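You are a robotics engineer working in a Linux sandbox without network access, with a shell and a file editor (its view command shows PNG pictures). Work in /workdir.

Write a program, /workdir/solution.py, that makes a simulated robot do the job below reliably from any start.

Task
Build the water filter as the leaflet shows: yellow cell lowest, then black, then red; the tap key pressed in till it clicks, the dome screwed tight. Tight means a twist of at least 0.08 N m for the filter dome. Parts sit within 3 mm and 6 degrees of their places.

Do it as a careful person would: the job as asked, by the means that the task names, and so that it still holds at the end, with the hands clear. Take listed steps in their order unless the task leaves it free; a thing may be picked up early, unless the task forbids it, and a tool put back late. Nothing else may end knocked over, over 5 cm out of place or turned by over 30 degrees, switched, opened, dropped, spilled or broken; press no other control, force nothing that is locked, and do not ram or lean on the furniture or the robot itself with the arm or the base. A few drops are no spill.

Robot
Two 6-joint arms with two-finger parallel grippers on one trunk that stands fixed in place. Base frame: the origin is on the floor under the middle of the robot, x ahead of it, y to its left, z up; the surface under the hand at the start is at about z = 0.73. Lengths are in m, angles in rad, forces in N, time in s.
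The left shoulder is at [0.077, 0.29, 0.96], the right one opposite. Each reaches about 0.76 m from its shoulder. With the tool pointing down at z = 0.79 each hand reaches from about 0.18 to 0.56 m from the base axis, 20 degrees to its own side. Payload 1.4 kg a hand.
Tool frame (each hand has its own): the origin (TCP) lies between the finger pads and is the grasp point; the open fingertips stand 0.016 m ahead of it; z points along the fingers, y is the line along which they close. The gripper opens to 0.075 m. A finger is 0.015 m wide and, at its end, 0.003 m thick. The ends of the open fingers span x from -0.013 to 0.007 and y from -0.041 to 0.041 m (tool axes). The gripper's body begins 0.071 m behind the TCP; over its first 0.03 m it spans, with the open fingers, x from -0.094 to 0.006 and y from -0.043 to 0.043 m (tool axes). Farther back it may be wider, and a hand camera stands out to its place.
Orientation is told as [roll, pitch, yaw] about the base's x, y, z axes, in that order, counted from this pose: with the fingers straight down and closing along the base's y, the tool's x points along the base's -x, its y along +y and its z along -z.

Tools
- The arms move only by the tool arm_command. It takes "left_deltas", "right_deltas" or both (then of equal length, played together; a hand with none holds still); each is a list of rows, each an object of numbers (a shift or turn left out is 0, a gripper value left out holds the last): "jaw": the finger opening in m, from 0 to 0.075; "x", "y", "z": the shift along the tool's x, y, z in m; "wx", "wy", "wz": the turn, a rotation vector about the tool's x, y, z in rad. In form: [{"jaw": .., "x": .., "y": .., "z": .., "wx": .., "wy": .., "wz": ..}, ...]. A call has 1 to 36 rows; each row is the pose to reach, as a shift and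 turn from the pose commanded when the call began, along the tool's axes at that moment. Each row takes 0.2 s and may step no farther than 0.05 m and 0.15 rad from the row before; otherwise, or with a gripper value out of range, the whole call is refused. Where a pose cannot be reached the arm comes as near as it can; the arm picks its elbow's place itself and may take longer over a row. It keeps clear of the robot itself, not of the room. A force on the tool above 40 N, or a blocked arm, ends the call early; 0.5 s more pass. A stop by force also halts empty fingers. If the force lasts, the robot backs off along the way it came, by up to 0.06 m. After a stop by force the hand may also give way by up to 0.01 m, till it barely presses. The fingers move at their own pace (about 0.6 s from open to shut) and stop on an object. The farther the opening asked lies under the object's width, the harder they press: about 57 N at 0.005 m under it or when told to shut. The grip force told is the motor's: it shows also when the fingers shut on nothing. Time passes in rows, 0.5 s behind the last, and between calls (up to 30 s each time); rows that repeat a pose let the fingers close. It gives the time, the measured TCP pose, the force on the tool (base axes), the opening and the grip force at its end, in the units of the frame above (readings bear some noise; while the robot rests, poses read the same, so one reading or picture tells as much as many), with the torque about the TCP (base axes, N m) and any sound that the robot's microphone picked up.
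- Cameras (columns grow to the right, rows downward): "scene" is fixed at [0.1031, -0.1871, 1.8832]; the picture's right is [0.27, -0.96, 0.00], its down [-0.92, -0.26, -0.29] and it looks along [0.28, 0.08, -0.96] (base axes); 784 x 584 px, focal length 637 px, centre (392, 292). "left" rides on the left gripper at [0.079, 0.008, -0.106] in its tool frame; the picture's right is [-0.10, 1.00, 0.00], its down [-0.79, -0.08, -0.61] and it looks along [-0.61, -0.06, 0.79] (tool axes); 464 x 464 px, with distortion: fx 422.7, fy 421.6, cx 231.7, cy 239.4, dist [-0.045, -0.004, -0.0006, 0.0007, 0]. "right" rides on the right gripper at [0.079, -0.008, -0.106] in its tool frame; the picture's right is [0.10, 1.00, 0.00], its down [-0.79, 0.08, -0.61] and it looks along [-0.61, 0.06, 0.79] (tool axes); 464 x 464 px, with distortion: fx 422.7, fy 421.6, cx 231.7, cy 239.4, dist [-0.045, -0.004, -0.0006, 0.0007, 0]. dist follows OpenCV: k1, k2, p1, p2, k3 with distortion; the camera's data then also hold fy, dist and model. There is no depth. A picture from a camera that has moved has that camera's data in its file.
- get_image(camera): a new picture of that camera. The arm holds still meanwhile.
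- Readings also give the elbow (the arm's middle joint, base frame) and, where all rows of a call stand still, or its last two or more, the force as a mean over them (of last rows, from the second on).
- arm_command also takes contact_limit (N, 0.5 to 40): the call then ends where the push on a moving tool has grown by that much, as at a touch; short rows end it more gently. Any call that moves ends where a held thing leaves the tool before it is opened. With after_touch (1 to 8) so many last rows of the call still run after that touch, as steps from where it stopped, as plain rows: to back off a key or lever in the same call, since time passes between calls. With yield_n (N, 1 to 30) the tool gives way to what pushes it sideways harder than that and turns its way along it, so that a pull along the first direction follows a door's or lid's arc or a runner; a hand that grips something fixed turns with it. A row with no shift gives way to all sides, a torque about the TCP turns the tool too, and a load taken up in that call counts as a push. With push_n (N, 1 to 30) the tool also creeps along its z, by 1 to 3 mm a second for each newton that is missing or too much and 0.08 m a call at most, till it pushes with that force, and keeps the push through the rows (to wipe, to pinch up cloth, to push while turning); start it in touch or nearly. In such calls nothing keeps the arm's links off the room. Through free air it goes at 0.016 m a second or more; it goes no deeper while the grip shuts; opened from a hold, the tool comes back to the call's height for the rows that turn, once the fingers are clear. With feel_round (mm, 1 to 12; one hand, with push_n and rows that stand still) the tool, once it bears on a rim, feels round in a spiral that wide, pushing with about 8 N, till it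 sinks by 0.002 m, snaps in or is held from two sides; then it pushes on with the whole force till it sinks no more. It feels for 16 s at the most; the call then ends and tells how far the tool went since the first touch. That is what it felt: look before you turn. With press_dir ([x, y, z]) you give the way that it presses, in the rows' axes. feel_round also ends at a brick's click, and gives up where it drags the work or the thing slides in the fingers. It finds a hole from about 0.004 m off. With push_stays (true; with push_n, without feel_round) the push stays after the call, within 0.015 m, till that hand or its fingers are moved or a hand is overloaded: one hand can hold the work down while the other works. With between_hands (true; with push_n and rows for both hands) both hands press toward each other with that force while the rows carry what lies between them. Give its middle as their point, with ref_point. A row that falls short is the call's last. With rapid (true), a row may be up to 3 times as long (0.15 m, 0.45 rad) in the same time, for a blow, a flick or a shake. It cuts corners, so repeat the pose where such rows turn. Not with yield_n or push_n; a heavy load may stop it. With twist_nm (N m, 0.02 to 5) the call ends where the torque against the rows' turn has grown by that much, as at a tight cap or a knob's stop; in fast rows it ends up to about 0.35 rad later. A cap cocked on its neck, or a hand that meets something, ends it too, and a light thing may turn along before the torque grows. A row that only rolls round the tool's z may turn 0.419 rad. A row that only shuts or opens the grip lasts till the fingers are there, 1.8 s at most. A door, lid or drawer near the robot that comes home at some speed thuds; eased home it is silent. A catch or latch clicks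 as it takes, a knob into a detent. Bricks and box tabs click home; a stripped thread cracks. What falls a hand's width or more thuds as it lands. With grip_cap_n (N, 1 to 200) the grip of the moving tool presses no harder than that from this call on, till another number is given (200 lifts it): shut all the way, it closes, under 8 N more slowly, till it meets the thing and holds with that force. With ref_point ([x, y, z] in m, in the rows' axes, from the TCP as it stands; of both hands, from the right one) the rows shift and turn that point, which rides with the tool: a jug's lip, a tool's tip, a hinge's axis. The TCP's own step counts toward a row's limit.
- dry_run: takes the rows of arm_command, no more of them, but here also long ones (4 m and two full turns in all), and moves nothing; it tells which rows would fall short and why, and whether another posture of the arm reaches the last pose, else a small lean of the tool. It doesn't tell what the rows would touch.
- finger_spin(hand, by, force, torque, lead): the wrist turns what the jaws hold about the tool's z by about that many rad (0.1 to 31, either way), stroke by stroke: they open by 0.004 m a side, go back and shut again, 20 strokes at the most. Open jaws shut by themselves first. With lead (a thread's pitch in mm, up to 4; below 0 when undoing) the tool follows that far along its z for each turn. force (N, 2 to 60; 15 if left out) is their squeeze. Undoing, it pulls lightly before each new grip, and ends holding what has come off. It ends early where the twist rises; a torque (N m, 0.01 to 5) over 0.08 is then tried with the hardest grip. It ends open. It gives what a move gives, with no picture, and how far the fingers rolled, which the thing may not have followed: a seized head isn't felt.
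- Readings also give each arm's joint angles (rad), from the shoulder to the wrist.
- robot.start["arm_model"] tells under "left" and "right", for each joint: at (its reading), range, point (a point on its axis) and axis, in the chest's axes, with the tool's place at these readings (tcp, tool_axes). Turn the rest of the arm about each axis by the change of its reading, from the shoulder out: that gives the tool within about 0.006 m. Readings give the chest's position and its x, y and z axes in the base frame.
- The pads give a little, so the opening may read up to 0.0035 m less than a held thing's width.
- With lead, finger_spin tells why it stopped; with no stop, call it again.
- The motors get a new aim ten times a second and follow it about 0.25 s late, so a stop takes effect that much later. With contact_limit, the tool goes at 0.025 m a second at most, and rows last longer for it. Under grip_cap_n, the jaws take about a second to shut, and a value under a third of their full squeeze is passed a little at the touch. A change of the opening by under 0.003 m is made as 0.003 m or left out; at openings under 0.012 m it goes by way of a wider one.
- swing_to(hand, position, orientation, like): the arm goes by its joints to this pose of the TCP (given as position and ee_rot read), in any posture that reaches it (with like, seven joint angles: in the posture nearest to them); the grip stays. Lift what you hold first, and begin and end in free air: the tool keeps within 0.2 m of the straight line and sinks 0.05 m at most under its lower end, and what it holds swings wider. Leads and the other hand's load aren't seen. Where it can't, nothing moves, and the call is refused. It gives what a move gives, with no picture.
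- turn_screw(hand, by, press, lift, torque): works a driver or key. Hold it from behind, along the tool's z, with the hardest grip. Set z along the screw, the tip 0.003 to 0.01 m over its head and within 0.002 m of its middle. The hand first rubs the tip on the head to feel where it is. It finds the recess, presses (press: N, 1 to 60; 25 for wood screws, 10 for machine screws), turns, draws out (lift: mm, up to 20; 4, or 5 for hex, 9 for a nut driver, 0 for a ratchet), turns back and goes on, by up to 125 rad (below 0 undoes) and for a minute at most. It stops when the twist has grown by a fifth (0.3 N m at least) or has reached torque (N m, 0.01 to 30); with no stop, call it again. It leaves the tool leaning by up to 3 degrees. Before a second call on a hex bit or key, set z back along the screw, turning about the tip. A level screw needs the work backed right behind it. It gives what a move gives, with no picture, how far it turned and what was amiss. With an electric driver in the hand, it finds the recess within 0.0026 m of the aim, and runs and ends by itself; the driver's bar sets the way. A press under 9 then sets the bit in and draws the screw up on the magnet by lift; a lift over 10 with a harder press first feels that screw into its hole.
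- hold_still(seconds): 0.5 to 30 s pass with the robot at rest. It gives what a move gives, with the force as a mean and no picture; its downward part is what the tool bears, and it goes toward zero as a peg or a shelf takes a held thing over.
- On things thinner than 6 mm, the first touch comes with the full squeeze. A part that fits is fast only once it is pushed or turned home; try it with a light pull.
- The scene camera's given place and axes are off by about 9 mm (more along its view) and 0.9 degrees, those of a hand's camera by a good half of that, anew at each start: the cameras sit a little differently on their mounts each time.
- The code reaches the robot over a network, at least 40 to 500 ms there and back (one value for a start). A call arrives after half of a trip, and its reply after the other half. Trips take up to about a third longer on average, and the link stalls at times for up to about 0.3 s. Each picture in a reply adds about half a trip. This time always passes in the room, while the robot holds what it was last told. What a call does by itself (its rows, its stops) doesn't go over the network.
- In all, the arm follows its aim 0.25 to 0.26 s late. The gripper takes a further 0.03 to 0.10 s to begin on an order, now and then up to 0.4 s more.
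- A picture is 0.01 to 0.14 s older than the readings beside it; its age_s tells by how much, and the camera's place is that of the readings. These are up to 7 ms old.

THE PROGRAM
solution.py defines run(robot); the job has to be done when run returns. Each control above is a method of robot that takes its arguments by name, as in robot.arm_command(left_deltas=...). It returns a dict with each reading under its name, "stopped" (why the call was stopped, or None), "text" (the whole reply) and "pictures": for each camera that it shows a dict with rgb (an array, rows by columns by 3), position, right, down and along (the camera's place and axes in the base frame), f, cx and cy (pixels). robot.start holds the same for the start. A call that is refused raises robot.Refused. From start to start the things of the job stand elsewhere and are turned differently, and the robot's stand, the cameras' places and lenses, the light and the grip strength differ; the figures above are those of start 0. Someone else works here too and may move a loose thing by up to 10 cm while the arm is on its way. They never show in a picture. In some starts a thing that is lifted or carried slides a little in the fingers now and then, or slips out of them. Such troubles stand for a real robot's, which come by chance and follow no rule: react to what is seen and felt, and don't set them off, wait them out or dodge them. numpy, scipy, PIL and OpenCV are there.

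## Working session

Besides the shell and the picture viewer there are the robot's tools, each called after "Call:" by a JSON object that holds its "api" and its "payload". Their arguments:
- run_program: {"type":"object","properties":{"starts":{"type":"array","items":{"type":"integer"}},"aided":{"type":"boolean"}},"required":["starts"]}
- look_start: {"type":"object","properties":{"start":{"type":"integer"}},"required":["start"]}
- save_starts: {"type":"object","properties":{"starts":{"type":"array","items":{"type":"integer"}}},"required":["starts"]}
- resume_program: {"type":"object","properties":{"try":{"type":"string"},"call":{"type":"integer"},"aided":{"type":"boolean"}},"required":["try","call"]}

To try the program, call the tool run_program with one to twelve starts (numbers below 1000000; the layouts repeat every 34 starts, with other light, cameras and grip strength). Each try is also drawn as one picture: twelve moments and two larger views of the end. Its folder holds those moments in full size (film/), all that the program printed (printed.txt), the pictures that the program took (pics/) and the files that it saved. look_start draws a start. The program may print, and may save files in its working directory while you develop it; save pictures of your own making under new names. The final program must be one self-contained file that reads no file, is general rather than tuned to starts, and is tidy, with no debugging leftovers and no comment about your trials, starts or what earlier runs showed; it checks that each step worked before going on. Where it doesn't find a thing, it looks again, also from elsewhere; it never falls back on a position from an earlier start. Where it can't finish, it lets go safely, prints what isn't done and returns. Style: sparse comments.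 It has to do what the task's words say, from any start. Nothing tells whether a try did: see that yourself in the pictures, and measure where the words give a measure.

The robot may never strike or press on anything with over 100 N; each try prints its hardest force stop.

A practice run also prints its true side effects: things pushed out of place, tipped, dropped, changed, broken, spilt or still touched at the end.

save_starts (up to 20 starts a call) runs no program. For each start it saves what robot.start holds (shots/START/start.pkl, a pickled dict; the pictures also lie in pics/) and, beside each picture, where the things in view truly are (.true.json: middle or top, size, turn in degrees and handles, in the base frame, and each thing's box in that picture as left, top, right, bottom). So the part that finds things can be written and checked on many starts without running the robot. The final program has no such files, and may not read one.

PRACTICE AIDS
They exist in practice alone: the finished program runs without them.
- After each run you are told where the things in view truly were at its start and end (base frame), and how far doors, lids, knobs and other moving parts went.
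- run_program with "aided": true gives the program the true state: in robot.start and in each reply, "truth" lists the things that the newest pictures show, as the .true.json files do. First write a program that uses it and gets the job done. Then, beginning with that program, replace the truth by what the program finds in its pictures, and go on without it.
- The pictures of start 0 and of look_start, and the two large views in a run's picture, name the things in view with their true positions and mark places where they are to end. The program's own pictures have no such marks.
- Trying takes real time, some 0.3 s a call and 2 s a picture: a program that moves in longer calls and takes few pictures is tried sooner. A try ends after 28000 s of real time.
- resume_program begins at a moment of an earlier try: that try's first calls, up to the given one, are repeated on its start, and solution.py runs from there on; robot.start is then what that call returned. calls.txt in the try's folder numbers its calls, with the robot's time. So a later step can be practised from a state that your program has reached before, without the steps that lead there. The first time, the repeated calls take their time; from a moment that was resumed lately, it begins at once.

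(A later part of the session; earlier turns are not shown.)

```bash
cd /workdir && cat dev/p2.py
```

```text
# ---------------------------------------------------------------- shapes

COLOURS = ("white", "glass", "blue", "yellow", "red", "black")


class Shape:
    """A part as upright tubes (colour, inner and outer radius, bottom, top, x, y) and its visible edges.

    rims are circles (radius, height, x), sides are cones (radius and height of both ends, x)
    whose outline shows, lines are chains of corners, and cap is a rounded top (radius, base, height).
    """

    def __init__(self, tubes, rims=(), sides=(), lines=(), cap=()):
        def table(rows, width):
            return np.array([list(row) + [0] * (width - len(row)) for row in rows], float).reshape(-1, width) * MM

        self.colours = np.array([COLOURS.index(tube[0]) for tube in tubes], int)
        self.tubes = table([tube[1:] for tube in tubes], 6)
        self.opaque = self.tubes[self.colours != COLOURS.index("glass")]
        self.rims, self.sides, self.cap = table(rims, 3), table(sides, 5), np.array(cap) * MM
        self.lines = [(a, b) for chain in lines for a, b in itertools.pairwise(np.array(chain) * MM)]
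        self.hull = np.array([[x + r * math.cos(a), y + r * math.sin(a), z] for _, r, low, high, x, y in self.tubes
                              for z in (low, high) for a in np.linspace(0, 2 * math.pi, 16 if r < 0.04 else 32, False)])
        self.hull = self.hull.reshape(-1, 3)
        self.corners = self.hull[np.unique(np.round(self.hull / 0.012), axis=0, return_index=True)[1]]
        self.height = self.tubes[:, 3].max(initial=0)
        self.radius = norm(self.hull[:, :2]).max(initial=0)
        self.girth = self.tubes[:, 1].max(initial=0)
        self.middle = Z * self.height / 2

    def edges(self, eye, spacing):
        """Points on the edges seen from eye, and the edges' directions there."""
        points, ways = [], []

        def line(a, b):
            n = int(np.clip(norm(np.cross(b - a, unit(a - eye))) / spacing, 1, 30))
            points.append(a + (b - a) * (np.arange(n)[:, None] + 0.5) / n)
            ways.append(np.tile(unit(b - a), (n, 1)))

        for r, z, x in self.rims:
            n = int(np.clip(2 * math.pi * r / spacing, 12, 110))
            c = np.exp(2j * math.pi * np.arange(n) / n)
            points.append(np.c_[x + r * c.real, r * c.imag, np.full(n, z)])
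            ways.append(np.c_[-c.imag, c.real, np.zeros(n)])
        for r0, z0, r1, z1, x in self.sides:
            level = complex(eye[0] - x, eye[1])
            cos = (r0 + (r1 - r0) * (eye[2] - z0) / (z1 - z0)) / (abs(level) + 1e-9)
            for sign in (-1, 1) if abs(cos) < 0.97 else ():
                c = level / abs(level) * complex(cos, sign * math.sqrt(1 - cos * cos))
                line(np.array([x + r0 * c.real, r0 * c.imag, z0]), np.array([x + r1 * c.real, r1 * c.imag, z1]))
        for a, b in self.lines:
            line(a, b)
        if len(self.cap):
            r, z, h = self.cap
            scale = np.array([r, r, h])
            e = (eye - Z * z) / scale
            c = np.exp(2j * math.pi * np.linspace(0, 1, int(np.clip(2 * math.pi * r / spacing, 12, 110)), False))
            u, v = turn_onto(Z, unit(e))[:, :2].T
            circle = e / (e @ e) + math.sqrt(max(1 - 1 / (e @ e), 0)) * (np.outer(c.real, u) + np.outer(c.imag, v))
            points.append((circle * scale + Z * z)[circle[:, 2] > 0])
            ways.append(unit(np.cross(e, circle) * scale)[circle[:, 2] > 0])
        return np.vstack(points), np.vstack(ways)

    def distance(self, points):
        inner, outer, low, high, x, y = self.tubes.T
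        r = np.hypot(points[..., :1] - x, points[..., 1:2] - y)
        across = np.maximum(r - outer, np.where(inner > 0, inner - r, -1))
        along = np.maximum(points[..., 2:] - high, low - points[..., 2:])
        return np.where((across > 0) & (along > 0), np.hypot(across, along), np.maximum(across, along)).min(-1)


def entries(tubes, eye, rays, shrink=0.0):
    """At which multiple of each ray it first enters each tube; infinite for a miss."""
    inner, outer, low, high, x, y = tubes.T
    dx, dy, dz = rays.T[..., None] + 1e-12
    flat = dx * dx + dy * dy
    nearest = ((x - eye[0]) * dx + (y - eye[1]) * dy) / flat
    passing = (x - eye[0]) ** 2 + (y - eye[1]) ** 2 - nearest * nearest * flat
    within = np.sqrt(np.maximum((outer - shrink) ** 2 - passing, 0) / flat)
    hollow = np.sqrt(np.maximum(np.where(inner > 0, inner + shrink, 0) ** 2 - passing, 0) / flat)
    a, b = (low + shrink - eye[2]) / dz, (high - shrink - eye[2]) / dz
    first = np.maximum(np.maximum(np.minimum(a, b), nearest - within), 0)
    first = np.where(abs(first - nearest) < hollow, nearest + hollow, first)
    return np.where(first < np.minimum(np.maximum(a, b), nearest + within), first, np.inf)


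def cell(colour):
    return Shape([(colour, 0, 15, 0, 20), (colour, 0, 16.5, 1.5, 18.5)],
                 [(16.5, 1.25), (16.5, 18.5), (14.75, 19.9)], [(16.45, 2, 16.45, 18)])


def paddle(x):
    half = [(12.7, 20.2), (15.05, 35.8), (14.1, 38.6), (11.25, 39.8)]
    return [(x, -y, z) for y, z in half] + [(x, y, z) for y, z in half[::-1]]


CELLS = ("yellow", "black", "red")
SHAPES = {
    "tank": Shape(
        [("white", 0, 74, 0, 18), ("white", 0, 70, 18, 22), ("glass", 66.5, 70, 22, 125),
         ("white", 7.05, 12.1, 36, 57.5, -100), ("white", 0, 7, 36, 50, -82), ("white", 0, 7, 36, 50, -73)],
        [(74.2, 0.5), (74.2, 18), (70, 22), (28.1, 25.5), (70, 125), (66.5, 124.6),
         (7.05, 57.4, -100), (12.1, 57.7, -100), (12.1, 36.3, -100)],
        [(70, 25, 70, 122), (12.1, 38, 12.1, 55, -100)]),
    "key": Shape(
        [("blue", 0, 6.6, 0, 16), ("blue", 0, 10.5, 16, 20), ("blue", 0, 4, 30, 39, 0, -10.8),
         ("blue", 0, 4, 30, 39, 0, 10.8)] + [("blue", 0, 4, 20, 40, 0, y) for y in (-8, -4, 0, 4, 8)],
        [(6.5, 0.5), (10.4, 16.05), (10.4, 20.1)], [(6.85, 1, 6.85, 15)], [paddle(-3.8), paddle(3.8)]),
    "case": Shape(
        [("white", 0, 27.3, 0, 21), ("white", 0, 7, 21, 47)],
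        [(27.2, 20.7), (27.35, 1.3), (7.1, 45.9)], [(7, 23, 7, 44), (27.3, 3, 27.3, 19)]),
    "deck": Shape(
        [("white", 21, 66, 0, 8), ("white", 21, 75.2, 8, 12.8), ("white", 71.1, 75.2, 8, 20.5),
         ("white", 21, 25, 8, 26.5)],
        [(75.2, 20.7), (71.1, 19), (75.2, 8), (71.2, 12.8), (25, 12.9), (21, 26.1), (25, 26.4)]),
    "sleeve": Shape(
        [("white", 17.3, 24.6, 52.4, 65), ("glass", 17.3, 20.6, 0, 52.4)],
        [(24.5, 64.9), (24.5, 52.4), (17.2, 63.7), (20.75, 2.8)], [(20.45, 4, 20.45, 50), (24.5, 54, 24.5, 64)]),
    **{colour: cell(colour) for colour in CELLS},
    "dome": Shape(
        [("blue", 0, 29, 0, 20.7), ("white", 0, 29, 20.7, 38), ("white", 0, 26.3, 38, 46),
         ("white", 0, 19, 46, 53.5), ("white", 0, 10, 53.5, 57.6)],
        [(29, 0.3), (29.15, 21.3)], [(29, 2, 29, 21), (28.4, 24, 28.2, 36)], cap=(28.2, 37.2, 22)),
    "ring": Shape(
        [("glass", 66.5, 70, 0, 85), ("blue", 69.9, 70.3, 68, 77.7)],
        [(69.8, 0), (66.6, 0.1), (70, 84.6), (66.7, 84.8), (70.2, 68), (70.2, 77.7)], [(70, 2, 70, 65)]),
    "lid": Shape(
        [("white", 0, 66, 0, 8), ("white", 0, 73.5, 8, 11.5), ("white", 0, 48, 11.5, 15), ("white", 0, 22, 15, 18.5),
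         ("blue", 0, 11.3, 18.5, 28), ("blue", 0, 12.5, 28, 36), ("blue", 0, 10.5, 36, 39)],
        [(73.5, 11.5), (73.4, 7.5), (10.8, 18.5), (12.9, 35.6), (10, 38.7)], [(10.9, 20, 12.5, 34)]),
}
FINGER_OUTLINE = np.array([(-48.9, 2.2, -33.4), (-15.8, 0.1, 3.8), (-5.1, 0.2, 16.3), (5.5, 0.1, 16),
                           (6.2, 2.9, 15.6), (6.1, 7.7, -11.3), (6.9, 24.3, -53)])
FINGER_TIP = [*FINGER_OUTLINE[1:6], (6, 0, -11), (-29, 1, -11), (-24, 7, -11)]
FINGER_ROOT = [(6, 0, -11), (6, 7.7, -11), (-29, 1, -11), (-24, 7, -11), (7, 24.3, -53), (7, 24, -71), (7, 2, -71),
               (-80, 3, -68), (-70, 22, -68)]
RACK = np.array([(10, y, z) for y in (-70, 70) for z in (-67, -90)]) * MM


def on_fingers(corners, opening):
    """Corners of one finger, in millimetres from its pad, on both fingers in the tool's frame."""
    return [(np.array(corners) + Y * opening / MM / 2) * [1, side, 1] for side in (-1, 1)]


# ---------------------------------------------------------------- pictures

def ramp(value, nothing, full):
    return np.clip((value - nothing) / (full - nothing), 0, 1)


def sample(image, pixels):
    pixels = pixels.astype(np.float32)
    return cv2.remap(image, pixels[..., 0], pixels[..., 1], cv2.INTER_LINEAR)


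class Match:
    """Where a shape was found in a picture, how well it fits, and what that says about its pose."""

    def __init__(self, T, edges=0.0, colour=0.0, shown=0.0, evidence=None, doubt=None):
        self.pose, self.edges, self.colour, self.shown = T, edges, colour, shown
        self.evidence, self.doubt = evidence, doubt
        self.quality = (edges + colour) / 2


class Shot:
    """A picture prepared for finding shapes in it, taken by a camera with the pose self.camera."""

    PAD, BINS = 170, 8

    def __init__(self, picture, camera):
        self.camera = camera
        self.focal = np.array([picture["f"], picture.get("fy", picture["f"])])
        self.centre = np.array([picture["cx"], picture["cy"]])
        self.dist = picture.get("dist", np.zeros(5))
        rgb = cv2.GaussianBlur(picture["rgb"].astype(np.float32), (0, 0), 0.8)
        self.size = np.array(rgb.shape[1::-1])
        self.masked = np.zeros(rgb.shape[:2], np.uint8)
        self.screens = []
        light = cv2.GaussianBlur(rgb.mean(2), (0, 0), 2)[..., None] + 12
        mixed = rgb @ np.array([[0.33, 0.33, 0.33], [0.9, 0, -0.9], [-0.45, 0.9, -0.45]], np.float32).T
        self.slope = [cv2.Sobel(mixed, -1, 1 - i, i) / 8 / light for i in (0, 1)]
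        self.tones = np.log(cv2.GaussianBlur(rgb, (0, 0), 0.6) + 3)
        r, g, b = np.moveaxis(self.tones, 2, 0)
        warm, level = r - b, g - np.percentile(g, 80)
        plain = ramp(warm, -0.65, -0.4) * ramp(r - g, 0.6, 0.4)
        self.colours = np.array([
            plain * ramp(warm - 0.15 * level, 0.42, 0.22) * ramp(level, -1.0, -0.6),
            plain * ramp(warm, 0.4, 0.15) * ramp(level, -1.3, -0.9),
            ramp(warm, -0.3, -0.6),
            ramp(g - b, 0.42, 0.65) * ramp(r - g, 0.5, 0.35),
            ramp(r - g, 0.45, 0.7),
            plain * ramp(warm, 0.55, 0.25) * ramp(level, -0.35, -0.75)])
        self.cache = {}

    def pixels(self, points):
        local = (points - self.camera[:3, 3]) @ self.camera[:3, :3]
        x, y = np.moveaxis(local[..., :2] / np.maximum(local[..., 2:], 0.005), -1, 0)
        k1, k2, p1, p2 = self.dist[:4]
        r2 = np.minimum(x * x + y * y, 2)
        radial = 1 + k1 * r2 + k2 * r2 * r2
        bent = [x * radial + 2 * p1 * x * y + p2 * (r2 + 2 * x * x), y * radial + p1 * (r2 + 2 * y * y) + 2 * p2 * x * y]
        return np.stack(bent, -1) * self.focal + self.centre

    def depth(self, points):
        return (points - self.camera[:3, 3]) @ self.camera[:3, 2]

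    def in_picture(self, pixels, border=3):
        return ((pixels > border) & (pixels < self.size - 1 - border)).all(-1)

    def unmasked(self, pixels):
        ok = self.in_picture(pixels)
        ok[ok] = self.masked[pixels[ok, 1].astype(int), pixels[ok, 0].astype(int)] == 0
        return ok

    def mask(self, points, margin):
        outline = cv2.convexHull(np.clip(self.pixels(points), -3000, 3000).astype(np.int32))
        cv2.fillConvexPoly(self.masked, outline, 1)
        cv2.polylines(self.masked, [outline], True, 1, 2 * margin)
        self.cache.clear()

    def mask_balls(self, centres, radii):
        for pixel, depth, radius in zip(self.pixels(centres), self.depth(centres), radii):
            if depth > radius and self.in_picture(pixel, -300):
                cv2.circle(self.masked, pixel.astype(int).tolist(), int(radius * self.focal[0] / depth) + 2, 1, -1)
        self.cache.clear()

    def mask_fingers(self, tool, opening, own=True):
        for piece in (FINGER_TIP, FINGER_ROOT):
            for corners in on_fingers(piece, opening):
                self.mask(apply(tool, corners * MM), 4)
        if own:
            self.mask(apply(tool, RACK), 4)

    def unscreened(self, points, own):
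        """Which points no other part hides."""
        ok, eye = self.depth(points) > 0.02, self.camera[:3, 3]
        for shape, T in self.screens:
            if shape is not own:
                local = (eye - T[:3, 3]) @ T[:3, :3]
                ok &= entries(shape.opaque, local, (points - eye) @ T[:3, :3], 0.3 * MM).min(1) > 1
        return ok

    def outline(self, shape, T):
        """The shape's edge points that should show, with their pixels and the edges' normals."""
        eye = (self.camera[:3, 3] - T[:3, 3]) @ T[:3, :3]
        spacing = norm(eye - shape.middle) / self.focal[0] * (3 if self.focal[0] > 500 else 5)
        points, ways = shape.edges(eye, spacing)
        free = entries(shape.opaque, eye, points - eye, 0.7 * MM).min(1, initial=np.inf) > 1
        points, ways = apply(T, points[free]), ways[free] @ T[:3, :3].T
        pixels = self.pixels(points)
        along = unit(self.pixels(points + 1e-4 * ways) - pixels)
        return points, pixels, np.c_[-along[:, 1], along[:, 0]], self.unscreened(points, shape)

    def in_view(self, shape, T):
        """The share of the shape's edges that should show."""
        _, pixels, _, ok = self.outline(shape, T)
        return (ok & self.unmasked(pixels)).mean()

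    def patches(self, shape, T):
        """Pixels on and just around the shape, the colour to look at there, and its weight for or against."""
        eye = (self.camera[:3, 3] - T[:3, 3]) @ T[:3, :3]
        ahead = unit(shape.middle - eye)
        across = turn_onto(Z, ahead)[:, :2]
        flat = ((shape.hull - eye) @ across) / np.maximum((shape.hull - eye) @ ahead, 0.02)[:, None]
        low, high, n = flat.min(0), flat.max(0), 22
        grid = np.stack(np.meshgrid(*np.linspace(low - 0.12 * (high - low), high + 0.12 * (high - low), n).T), -1)
        rays = ahead + grid.reshape(-1, 2) @ across.T
        hits = entries(shape.tubes, eye, rays)
        hit = np.isfinite(hits.min(1))
        colour = np.where(hit, shape.colours[(hits + (shape.colours == COLOURS.index("glass"))).argmin(1)], -1)
        points = apply(T, eye + rays * np.where(hit, hits.min(1), norm(shape.middle - eye))[:, None])
        pixels, colours, weights = [], [], []
        at, ok = self.pixels(points), self.unscreened(points, shape)
        for c in np.unique(colour[hit]):
            inside = colour == c
            near = cv2.dilate(inside.reshape(n, n).astype(np.uint8), np.ones((5, 5))).ravel() > 0
            around = near & ~hit if c < 2 else near & ~inside
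            for chosen, weight in ((inside, 1.0), (around, -0.5 if c < 2 else -1.0)):
                pixels.append(at[chosen & ok])
                colours.append(np.full((chosen & ok).sum(), c))
                weights.append(np.full((chosen & ok).sum(), weight * (0.5 if c == 1 else 1) / max(chosen.sum(), 4)))
        weights = np.concatenate(weights)
        return np.vstack(pixels), np.concatenate(colours), weights / (abs(weights).sum() + 1e-9)

    def maps(self, slack):
        """For each edge direction and colour, how much speaks for it within slack pixels."""
        if slack not in self.cache:
            gx, gy = self.slope
            xx, yy, xy = (gx * gx).sum(2), (gy * gy).sum(2), (gx * gy).sum(2)
            strength, angle = np.sqrt(xx + yy), np.arctan2(2 * xy, xx - yy)
            kernel = cv2.getStructuringElement(cv2.MORPH_ELLIPSE, (2 * slack - 1,) * 2)
            edges = np.array([
                cv2.GaussianBlur(cv2.dilate(ramp(strength * ramp(np.cos(angle - 2 * math.pi * i / self.BINS), 0.2, 0.85),
                                                 0.012, 0.05), kernel), (0, 0), 0.5 * slack)
                for i in range(self.BINS)])
            edges = edges - 0.5 * np.roll(edges, self.BINS // 2, 0) - 0.25
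            colours = [cv2.GaussianBlur(c, (0, 0), 0.6 * slack) - 0.5 for c in self.colours]
            stack = np.concatenate([edges, colours]) * (self.masked == 0)
            self.cache[slack] = np.pad(stack.astype(np.float32), [(0, 0)] + [(self.PAD, self.PAD)] * 2)
        return self.cache[slack]

    def slide(self, shape, T, reach, slack):
        """The best shift of the shape's image within reach pixels, and its score."""
        _, pixels, normals, ok = self.outline(shape, T)
        bins = np.round(np.arctan2(normals[ok, 1], normals[ok, 0]) * self.BINS / math.pi).astype(int) % self.BINS
        pixels, weights = pixels[ok], np.full(len(bins), 1 / max(len(ok), 1))
        if len(shape.tubes):
            at, colours, votes = self.patches(shape, T)
            pixels, bins, weights = np.vstack([pixels, at]), np.r_[bins, colours + self.BINS], np.r_[weights, votes]
        step = max(1, round(0.7 * slack))
        reach = math.ceil(min(reach, 76) / step) * step
        shifts = np.arange(-reach, reach + 1, step)
        maps, total = self.maps(slack), np.zeros((len(shifts),) * 2, np.float32)
        ok = self.in_picture(pixels, -80)
        for (u, v), c, w in zip(np.round(pixels[ok]).astype(int) + self.PAD, bins[ok], weights[ok].astype(np.float32)):
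            total += w * maps[c, v - reach:v + reach + 1:step, u - reach:u + reach + 1:step]
        row, column = np.unravel_index(total.argmax(), total.shape)
        return np.array([shifts[column], shifts[row]]), total[row, column]

    def sensitivity(self, points, normals, origin):
        """How far each point's image moves along its normal for a small shift and turn about origin."""
        local = (points - self.camera[:3, 3]) @ self.camera[:3, :3]
        g = np.c_[normals, -(normals * local[:, :2]).sum(1) / local[:, 2]] * self.focal[0] / local[:, 2:]
        g = g @ self.camera[:3, :3].T
        return np.c_[g, np.cross(points - origin, g)]

    def image_doubt(self, shape, T, doubt):
        J = self.sensitivity(np.tile(apply(T, shape.middle), (2, 1)), np.eye(2), T[:3, 3])
        return J, J @ doubt @ J.T + 0.01 * np.eye(2)

    def moved_by(self, shape, T, shift, doubt):
        """The likeliest pose at which the shape's image lies shifted by so many pixels."""
        goal = self.pixels(apply(T, shape.middle)) + shift
        for _ in range(3):
            J, spread = self.image_doubt(shape, T, doubt)
            T = nudged(T, doubt @ J.T @ np.linalg.solve(spread, goal - self.pixels(apply(T, shape.middle))))
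        return T

    def nearest_edges(self, pixels, normals, reach):
        """For each point, how far along its normal the likeliest edge lies, and how distinct it is."""
        offsets = np.arange(-reach - 1, reach + 1.1, 0.5)
        gx, gy = (sample(s, pixels[:, None] + offsets[:, None] * normals[:, None]) for s in self.slope)
        nx, ny = normals.T[..., None, None]
        edge = np.maximum(norm(gx * nx + gy * ny) - norm(gx * ny - gy * nx), 0)
        peaks = (edge[:, 1:-1] >= edge[:, :-2]) & (edge[:, 1:-1] > edge[:, 2:])
        appeal = peaks * np.sqrt(edge[:, 1:-1]) * np.exp(-0.7 * (offsets[1:-1] / reach) ** 2)
        i, j = np.arange(len(pixels)), appeal.argmax(1) + 1
        a, b, c = edge[i, j - 1], edge[i, j], edge[i, j + 1]
        fine = np.clip(0.25 * (a - c) / (a - 2 * b + c - 1e-9), -0.25, 0.25)
        return offsets[j] + fine, ramp(b, 0.008, 0.04) * (appeal.max(1) > 0)

    def polish(self, shape, T, expected, doubt, reaches=(3, 2, 2)):
        """Fits the shape's edges, beginning at the pose T."""
        prior = np.linalg.inv(doubt + 1e-10 * np.eye(6))
        for reach in reaches:
            points, pixels, normals, ok = self.outline(shape, T)
            ok &= self.unmasked(pixels)
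            if ok.sum() < 10:
                return Match(T)
            miss, distinct = self.nearest_edges(pixels[ok], normals[ok], reach)
            J = self.sensitivity(points[ok], normals[ok], T[:3, 3])
            step, astray = np.zeros(6), gap(T, expected)
            for scale in (reach, reach / 2, reach / 3, max(reach / 4, 0.5)):
                w = distinct / (1 + ((miss - J @ step) / scale) ** 2) * min(6, 300 / ok.sum())
                H = J.T @ (J * w[:, None])
                step = np.linalg.solve(H + prior, J.T @ (w * miss) - prior @ astray)
            T, miss = nudged(T, step), miss - J @ step
        edges = colour = (distinct * ramp(abs(miss), 1.8, 0.8)).mean()
        if len(shape.tubes):
            at, colours, votes = self.patches(shape, T)
            seen = self.unmasked(at)
            found = self.colours[colours[seen], at[seen, 1].round().astype(int), at[seen, 0].round().astype(int)]
            colour = votes[seen] @ found / (votes[seen].clip(0).sum() + 1e-3)
        evidence = np.linalg.qr(np.c_[J, -miss] * np.sqrt(w)[:, None], mode="r")[:6]
        return Match(T, edges, colour, ok.mean(), evidence, np.linalg.inv(H + prior))

    def shows(self, colour, pixel, reach, size):
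        (u0, v0), (u1, v1) = np.maximum([pixel - reach - size, pixel + reach + size], 0).astype(int)
        return self.colours[colour, v0:v1, u0:u1].sum() > 0.2 * size * size

    def find(self, shape, guesses, doubt, keep=3, allowed=None):
        """The best fit of the shape near any of the guessed poses, each as uncertain as doubt."""
        tried = []
        for T in guesses:
            middle = apply(T, shape.middle)
            if self.depth(middle) < 0.05:
                continue
            size = max(shape.radius, 0.01) * self.focal[0] / self.depth(middle)
            reach = 3 * math.sqrt(np.linalg.eigvalsh(self.image_doubt(shape, T, doubt)[1])[1]) + 2
            if not self.in_picture(self.pixels(middle), -min(reach + size / 2, 110)):
                continue
            if len(set(shape.colours)) == 1 and not self.shows(shape.colours[0], self.pixels(middle), reach, size):
                continue
            slack = 1 if size < 25 or self.focal[0] > 500 or reach < 6 else 2 if size < 50 or reach < 15 else 4
            tried.append((*self.slide(shape, T, reach, slack), slack, T))
        matches = [Match(None)]
        for shift, _, slack, expected in sorted(tried, key=lambda t: -t[1]):
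            T = self.moved_by(shape, expected, shift, doubt)
            if allowed and not allowed(T):
                continue
            T = self.moved_by(shape, T, self.slide(shape, T, 3 * slack, slack)[0], doubt)
            matches.append(self.polish(shape, T, expected, doubt, (2 * slack + 1, slack + 2, 3, 2, 2)))
            if len(matches) > keep:
                break
        return max(matches, key=lambda m: m.quality * min(1, 0.4 + m.shown))
```

```bash
cd /workdir && ls runs | tail -15 && for d in runs/015_*; do echo $d; grep -E "stroke|tightened" $d/dev.txt | tail -4 | cut -c1-220; done
```

```text
014_start5
014_start6
014_start8
015_start1
015_start10
015_start11
015_start13
015_start17
015_start2
015_start27
015_start29
015_start30
015_start7
015_start8
015_start9
runs/015_start1
[305 704s]   stroke left False F 7.0 was proud 1.7 [-0.02, 0.03, 0.04, 0.03, 0.0, 0.04, 0.04] [145.0, -90.0, -90.0] 0.909
[317 725s]   stroke left False F 7.7 was proud 0.6 [0.01, 0.01, 0.0, 0.02, 0.04, 0.06, 0.01] [39.0, -90.0, -90.0] 0.908
[330 748s]   stroke left True F 8.4 was proud -0.3 [0.03, 0.15, 0.16] [-4.0, -107.0, -90.0] 0.907
[332 751s]  tightened proud -0.2 ([1, -1, 103], 0, -4.0)
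runs/015_start10
[341 708s]   stroke right False F 7.0 was proud 1.5 [0.01, 0.03, 0.01, 0.06, 0.03, 0.04, 0.03] [154.0, -121.0, -90.0] 0.909
[353 730s]   stroke right False F 7.7 was proud 1.1 [0.04, 0.02, 0.02, 0.0, -0.02, -0.05, -0.01] [48.0, -122.0, -90.0] 0.908
[365 754s]   stroke right True F 8.4 was proud -0.2 [0.04, 0.24, 0.27] [4.0, -138.0, -90.0] 0.907
[367 757s]  tightened proud -0.1 ([0, 1, 103], 0, 4.0)
runs/015_start11
[316 605s]   stroke left False F 7.7 was proud 1.8 [0.05, 0.09, 0.0, -0.01, 0.01, -0.01] [118.0, -119.0, -90.0] 0.909
[327 624s]   stroke left False F 8.4 was proud 0.8 [0.02, 0.09, 0.04, 0.06, 0.06, -0.02] [28.0, -119.0, -90.0] 0.908
[339 645s]   stroke left True F 9.1 was proud -0.4 [0.04, 0.08, 0.46] [-16.0, -121.0, -90.0] 0.907
[341 648s]  tightened proud -0.2 ([1, 0, 103], 0, -16.0)
runs/015_start13
[311 674s]   stroke left False F 7.7 was proud 1.6 [0.04, 0.03, 0.02, 0.04, 0.03, 0.04, 0.01] [167.0, -106.0, -90.0] 0.909
[323 698s]   stroke left False F 8.4 was proud 0.7 [0.04, 0.03, 0.08, 0.03, 0.06, 0.07, 0.02] [61.0, -107.0, -90.0] 0.908
[332 715s]   stroke left True F 9.1 was proud -0.2 [-0.01, 0.15, 0.29] [18.0, -118.0, -90.0] 0.907
[334 718s]  tightened proud 0.2 ([0, 1, 103], 0, 18.0)
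runs/015_start17
[315 575s]   stroke left False F 7.0 was proud 2.0 [0.04, 0.06, 0.06, 0.03, 0.06, 0.02, 0.05, 0.02] [2.0, -122.0, -90.0] 0.909
[331 601s]   stroke left False F 7.7 was proud 0.9 [0.01, 0.05, 0.03, 0.03, 0.05, 0.06, 0.04, 0.05] [-117.0, -123.0, -90.0] 0.908
[346 626s]   stroke left True F 8.4 was proud 0.1 [0.04, 0.05, 0.06, 0.17, 0.21] [169.0, -146.0, -90.0] 0.907
[348 629s]  tightened proud -0.0 ([-1, 0, 103], 0, 169.0)
runs/015_start2
[323 701s]   stroke left False F 7.0 was proud 1.9 [0.06, 0.03, 0.03, 0.03, 0.06, 0.03, 0.03] [-56.0, -108.0, -90.0] 0.909
[336 725s]   stroke left False F 7.7 was proud 1.0 [0.03, -0.01, 0.01, 0.05, 0.01, 0.04, 0.01] [-161.0, -108.0, -90.0] 0.908
[348 748s]   stroke left True F 8.4 was proud 0.5 [0.04, 0.18, 0.15] [155.0, -123.0, -90.0] 0.907
[350 752s]  tightened proud 0.2 ([1, 0, 103], 0, 155.0)
runs/015_start27
[330 648s]   stroke right False F 7.7 was proud 1.7 [0.06, 0.02, 0.04, 0.02, 0.07, 0.03, 0.01] [101.0, -105.0, -90.0] 0.909
[344 671s]   stroke right False F 8.4 was proud 1.0 [0.01, 0.08, 0.04, 0.03, 0.0, 0.03, 0.06] [-4.0, -106.0, -90.0] 0.908
[357 694s]   stroke right True F 9.1 was proud 0.5 [0.03, 0.2, 0.21] [-48.0, -119.0, -90.0] 0.907
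[359 697s]  tightened proud 0.0 ([1, 1, 103], 0, -48.0)
runs/015_start29
[296 659s]   stroke left False F 7.0 was proud 3.7 [0.0, 0.02, 0.02, 0.02, 0.01, 0.03, 0.06, 0.04, 0.06, 0.05] [-56.0, -122.0, -90.0] 0.909
[314 694s]   stroke left False F 7.0 was proud 2.3 [0.05, 0.02, 0.03, 0.03, 0.04, 0.02, 0.06, 0.02, 0.02, 0.06] [155.0, -123.0, -90.0] 0.908
[321 706s]   stroke left True F 7.7 was proud 0.9 [0.16, 0.18] [126.0, -136.0, -90.0] 0.907
[323 709s]  tightened proud 0.4 ([0, 1, 103], 0, 126.0)
runs/015_start30
[318 610s]   stroke left False F 7.0 was proud 2.6 [-0.02, 0.03, 0.02, 0.01, 0.06, 0.06, 0.02, 0.03, 0.02] [-134.0, -93.0, -90.0] 0.909
[332 633s]   stroke left False F 7.0 was proud 1.4 [-0.01, 0.0, 0.04, 0.04, 0.02, 0.08, 0.05, 0.06, 0.02] [90.0, -94.0, -90.0] 0.908
[345 655s]   stroke left True F 7.7 was proud -0.1 [0.02, 0.01, 0.04, 0.04, 0.02, 0.16, 0.14, 0.19] [-29.0, -123.0, -90.0] 0.907
[347 658s]  tightened proud -0.7 ([0, -1, 103], 0, -29.0)
runs/015_start7
[289 578s]   stroke left False F 7.0 was proud 1.7 [0.01, -0.01, 0.01, 0.01, 0.02, -0.01, 0.02, 0.03] [123.0, -125.0, -90.0] 0.909
[303 603s]   stroke left False F 7.7 was proud 0.7 [0.04, 0.03, 0.03, 0.01, 0.0, 0.0, 0.02, 0.04] [2.0, -125.0, -90.0] 0.908
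[316 626s]   stroke left True F 8.4 was proud -0.1 [0.01, 0.06, 0.24, 0.19] [-57.0, -140.0, -90.0] 0.907
[318 630s]  tightened proud -0.8 ([1, 1, 103], 0, -57.0)
runs/015_start8
[325 617s]   stroke left False F 7.0 was proud 1.8 [0.07, 0.03, 0.01, 0.07, 0.02, 0.01, 0.04] [69.0, -107.0, -90.0] 0.909
[338 640s]   stroke left False F 7.7 was proud 0.9 [0.0, 0.04, 0.01, 0.02, 0.04, -0.01, 0.05] [-36.0, -107.0, -90.0] 0.908
[347 655s]   stroke left True F 8.4 was proud -0.2 [-0.02, 0.24, 0.2] [-80.0, -121.0, -90.0] 0.907
[349 658s]  tightened proud -0.2 ([1, 1, 103], 0, -80.0)
runs/015_start9
[342 678s]   stroke right False F 7.7 was proud 1.6 [0.04, 0.05, 0.02, 0.05, 0.02, 0.03, 0.05] [-161.0, 5.0, -90.0] 0.909
[356 704s]   stroke right False F 8.4 was proud 0.4 [0.05, 0.05, 0.04, -0.01, 0.02, 0.05, 0.0] [94.0, 5.0, -90.0] 0.908
[366 722s]   stroke right True F 9.1 was proud -0.4 [0.03, 0.16, 0.23] [51.0, -5.0, -90.0] 0.907
[368 725s]  tightened proud -0.2 ([0, 1, 103], 0, 51.0)
```

```bash
cd /workdir && cat dev/p1.py | sed -n 1,120p; cat dev/ed.py dev/build.py dev/sumry.py
```

```text
"""Builds the water filter from its loose parts with two arms, guided by the cameras.

The arms' readings are off by millimetres and degrees, so the program calibrates both arms
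against the parts it sees, and measures each held part and its seat again before joining them.
Lengths are in metres and poses are 4x4 matrices; the tables of shapes are in millimetres.
"""
import contextlib
import itertools
import math

import cv2
import numpy as np
from scipy.sparse.csgraph import dijkstra
from scipy.spatial.distance import cdist
from scipy.spatial.transform import Rotation

MM = 1e-3
X, Y, Z = np.eye(3)
BOARD, TABLE = 0.742, 0.730
FINGERS_DOWN = np.diag([-1.0, 1.0, -1.0])
WIDE = 0.075


class Failed(Exception):
    """A step did not work."""


class Unreachable(Failed):
    """A pose is out of an arm's reach."""

    def __init__(self):
        super().__init__("a pose was out of reach")


class Dropped(Failed):
    """A part slipped out of the fingers."""

    def __init__(self, name, place):
        super().__init__(f"the {name} slipped out of the fingers")
        self.place = place


# ---------------------------------------------------------------- poses

def norm(v):
    return np.linalg.norm(v, axis=-1)


def unit(v):
    return v / (norm(v)[..., None] + 1e-12)


def skew(v):
    return np.array([[0, -v[2], v[1]], [v[2], 0, -v[0]], [-v[1], v[0], 0]])


def turn(w):
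    return cv2.Rodrigues(np.asarray(w, float))[0]


def turn_of(R):
    return Rotation.from_matrix(R).as_rotvec()


def turn_onto(a, b):
    """The least turn that takes the direction a to the direction b."""
    axis = np.cross(a, b)
    return turn(unit(axis if norm(axis) > 1e-9 else np.cross(a, X + 0.3 * Y)) * math.atan2(norm(axis), a @ b))


def pose(p=(0, 0, 0), R=np.eye(3)):
    T = np.eye(4)
    T[:3, :3], T[:3, 3] = R, p
    return T


def inverse(T):
    return pose(-T[:3, :3].T @ T[:3, 3], T[:3, :3].T)


def apply(T, points):
    return points @ T[:3, :3].T + T[:3, 3]


def shifted(T, shift):
    return pose(T[:3, 3] + shift, T[:3, :3])


def nudged(T, d):
    return pose(T[:3, 3] + d[:3], turn(d[3:]) @ T[:3, :3])


def gap(A, B):
    """The shift and turn that take pose B to pose A."""
    return np.r_[A[:3, 3] - B[:3, 3], turn_of(A[:3, :3] @ B[:3, :3].T)]


def lever(r):
    """Carries a small shift and turn over to a point that lies r farther on."""
    L = np.eye(6)
    L[:3, 3:] = -skew(r)
    return L


def both(R):
    return np.kron(np.eye(2), R)


def aim(yaw, pitch):
    """A tool orientation with the fingers leaning by pitch from straight down towards yaw."""
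    return turn(Z * yaw) @ turn(-Y * pitch) @ FINGERS_DOWN


def righted(T):
    return pose(T[:3, 3], turn_onto(T[:3, 2], Z) @ T[:3, :3])


def tilt_of(T):
    return math.acos(np.clip(T[2, 2], -1, 1))

def sub(f,a,b,n=1):
    f='/workdir/dev/'+f+'.py'; s=open(f).read(); assert s.count(a)>=1,(f,a); open(f,'w').write(s.replace(a,b) if n==0 else s.replace(a,b,n))
def cut(f,a,z,b):
    "replace from a up to (not including) z"
    f='/workdir/dev/'+f+'.py'; s=open(f).read(); i=s.index(a); j=s.index(z,i) if z else len(s); open(f,'w').write(s[:i]+b+s[j:])
import sys,glob
s=''.join(open(f).read() for f in sorted(glob.glob('/workdir/dev/p[0-9].py')))
if len(sys.argv)>1: s+=open('/workdir/dev/spy.py').read()+open(f'/workdir/dev/{sys.argv[1]}.py').read()
compile(s,'solution.py','exec'); open('/workdir/solution.py','w').write(s.rstrip()+'\n'); print(s.count('\n'),'lines')
# sumry.py RUNNO: per start, troubles from dev.txt and the true end state
import sys,glob,pickle,re,numpy as np
SHORT={'filter tank':'tank','tap key':'key','mineral stone case':'case','filter deck':'deck','cartridge sleeve':'sleeve','sand cell':'yellow','charcoal cell':'black','resin cell':'red','filter dome':'dome','tank ring':'ring','tank lid':'lid'}
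W=dict(key=(-100,0,0),case=(0,0,-17),deck=(0,0,68),sleeve=(0,0,62),yellow=(0,0,44),black=(0,0,64),red=(0,0,84),dome=(0,0,103),ring=(0,0,110),lid=(0,0,164))
for d in sorted(glob.glob(f'/workdir/runs/{sys.argv[1]}_start*'),key=lambda d:int(d.split('start')[1])):
    try: s,L=pickle.load(open(d+'/log.pkl','rb'))
    except Exception as e: print(d,'no log'); continue
    T={}; t0=None; rel={}
    for l in [s]+L:
        now={SHORT[t['name']]:t for t in l.get('truth',[]) if t['name'] in SHORT}; T.update(now); t0=t0 or T.get('tank')
        if 'tank' in T:
            a=np.radians(T['tank']['yaw']+90); R=np.array([[np.cos(a),np.sin(a),0],[-np.sin(a),np.cos(a),0],[0,0,1]])
            for n,t in now.items():
                if 'tank' in now or n not in rel or norm_(t)!=rel[n][2] if (norm_:=lambda t:tuple(t['centre'])) else 0: rel[n]=(R@(np.array(t['centre'])-T['tank']['centre'])*1e3-[19,0,0],t['tilt'],norm_(t))
    bad=[(n,(rel[n][0]-w).round().tolist(),rel[n][1]) for n,w in W.items() if n in rel and (np.linalg.norm(rel[n][0]-w)>3.1 or min(rel[n][1],180-rel[n][1] if n in('yellow','black','red') else 99)>4)]
    txt=open(d+'/dev.txt').read().split('\n'); step=''
    print('##',d.split('/')[-1],'calls',len(L),'tank moved',T and ((np.array(T['tank']['centre'])-t0['centre'])*1e3).round()[:2],T and T['tank']['yaw']-t0['yaw'],'key yaw',T and T['key']['yaw'],'OFF' if bad else 'ok',bad[:3] or '')
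    n=0
    for l in txt:
        if '==' in l: step=l.split('== ')[-1]
        if re.search(r'FAIL|Error|Traceback|SLID|put down|enter lean -?0\.|\[stop\]|missing \[.+\]|crack|thud|out of reach',l) and n<int(sys.argv[2] if len(sys.argv)>2 else 8): n+=1; print('  ',step,re.sub(r'\s+',' ',l)[:150])
```

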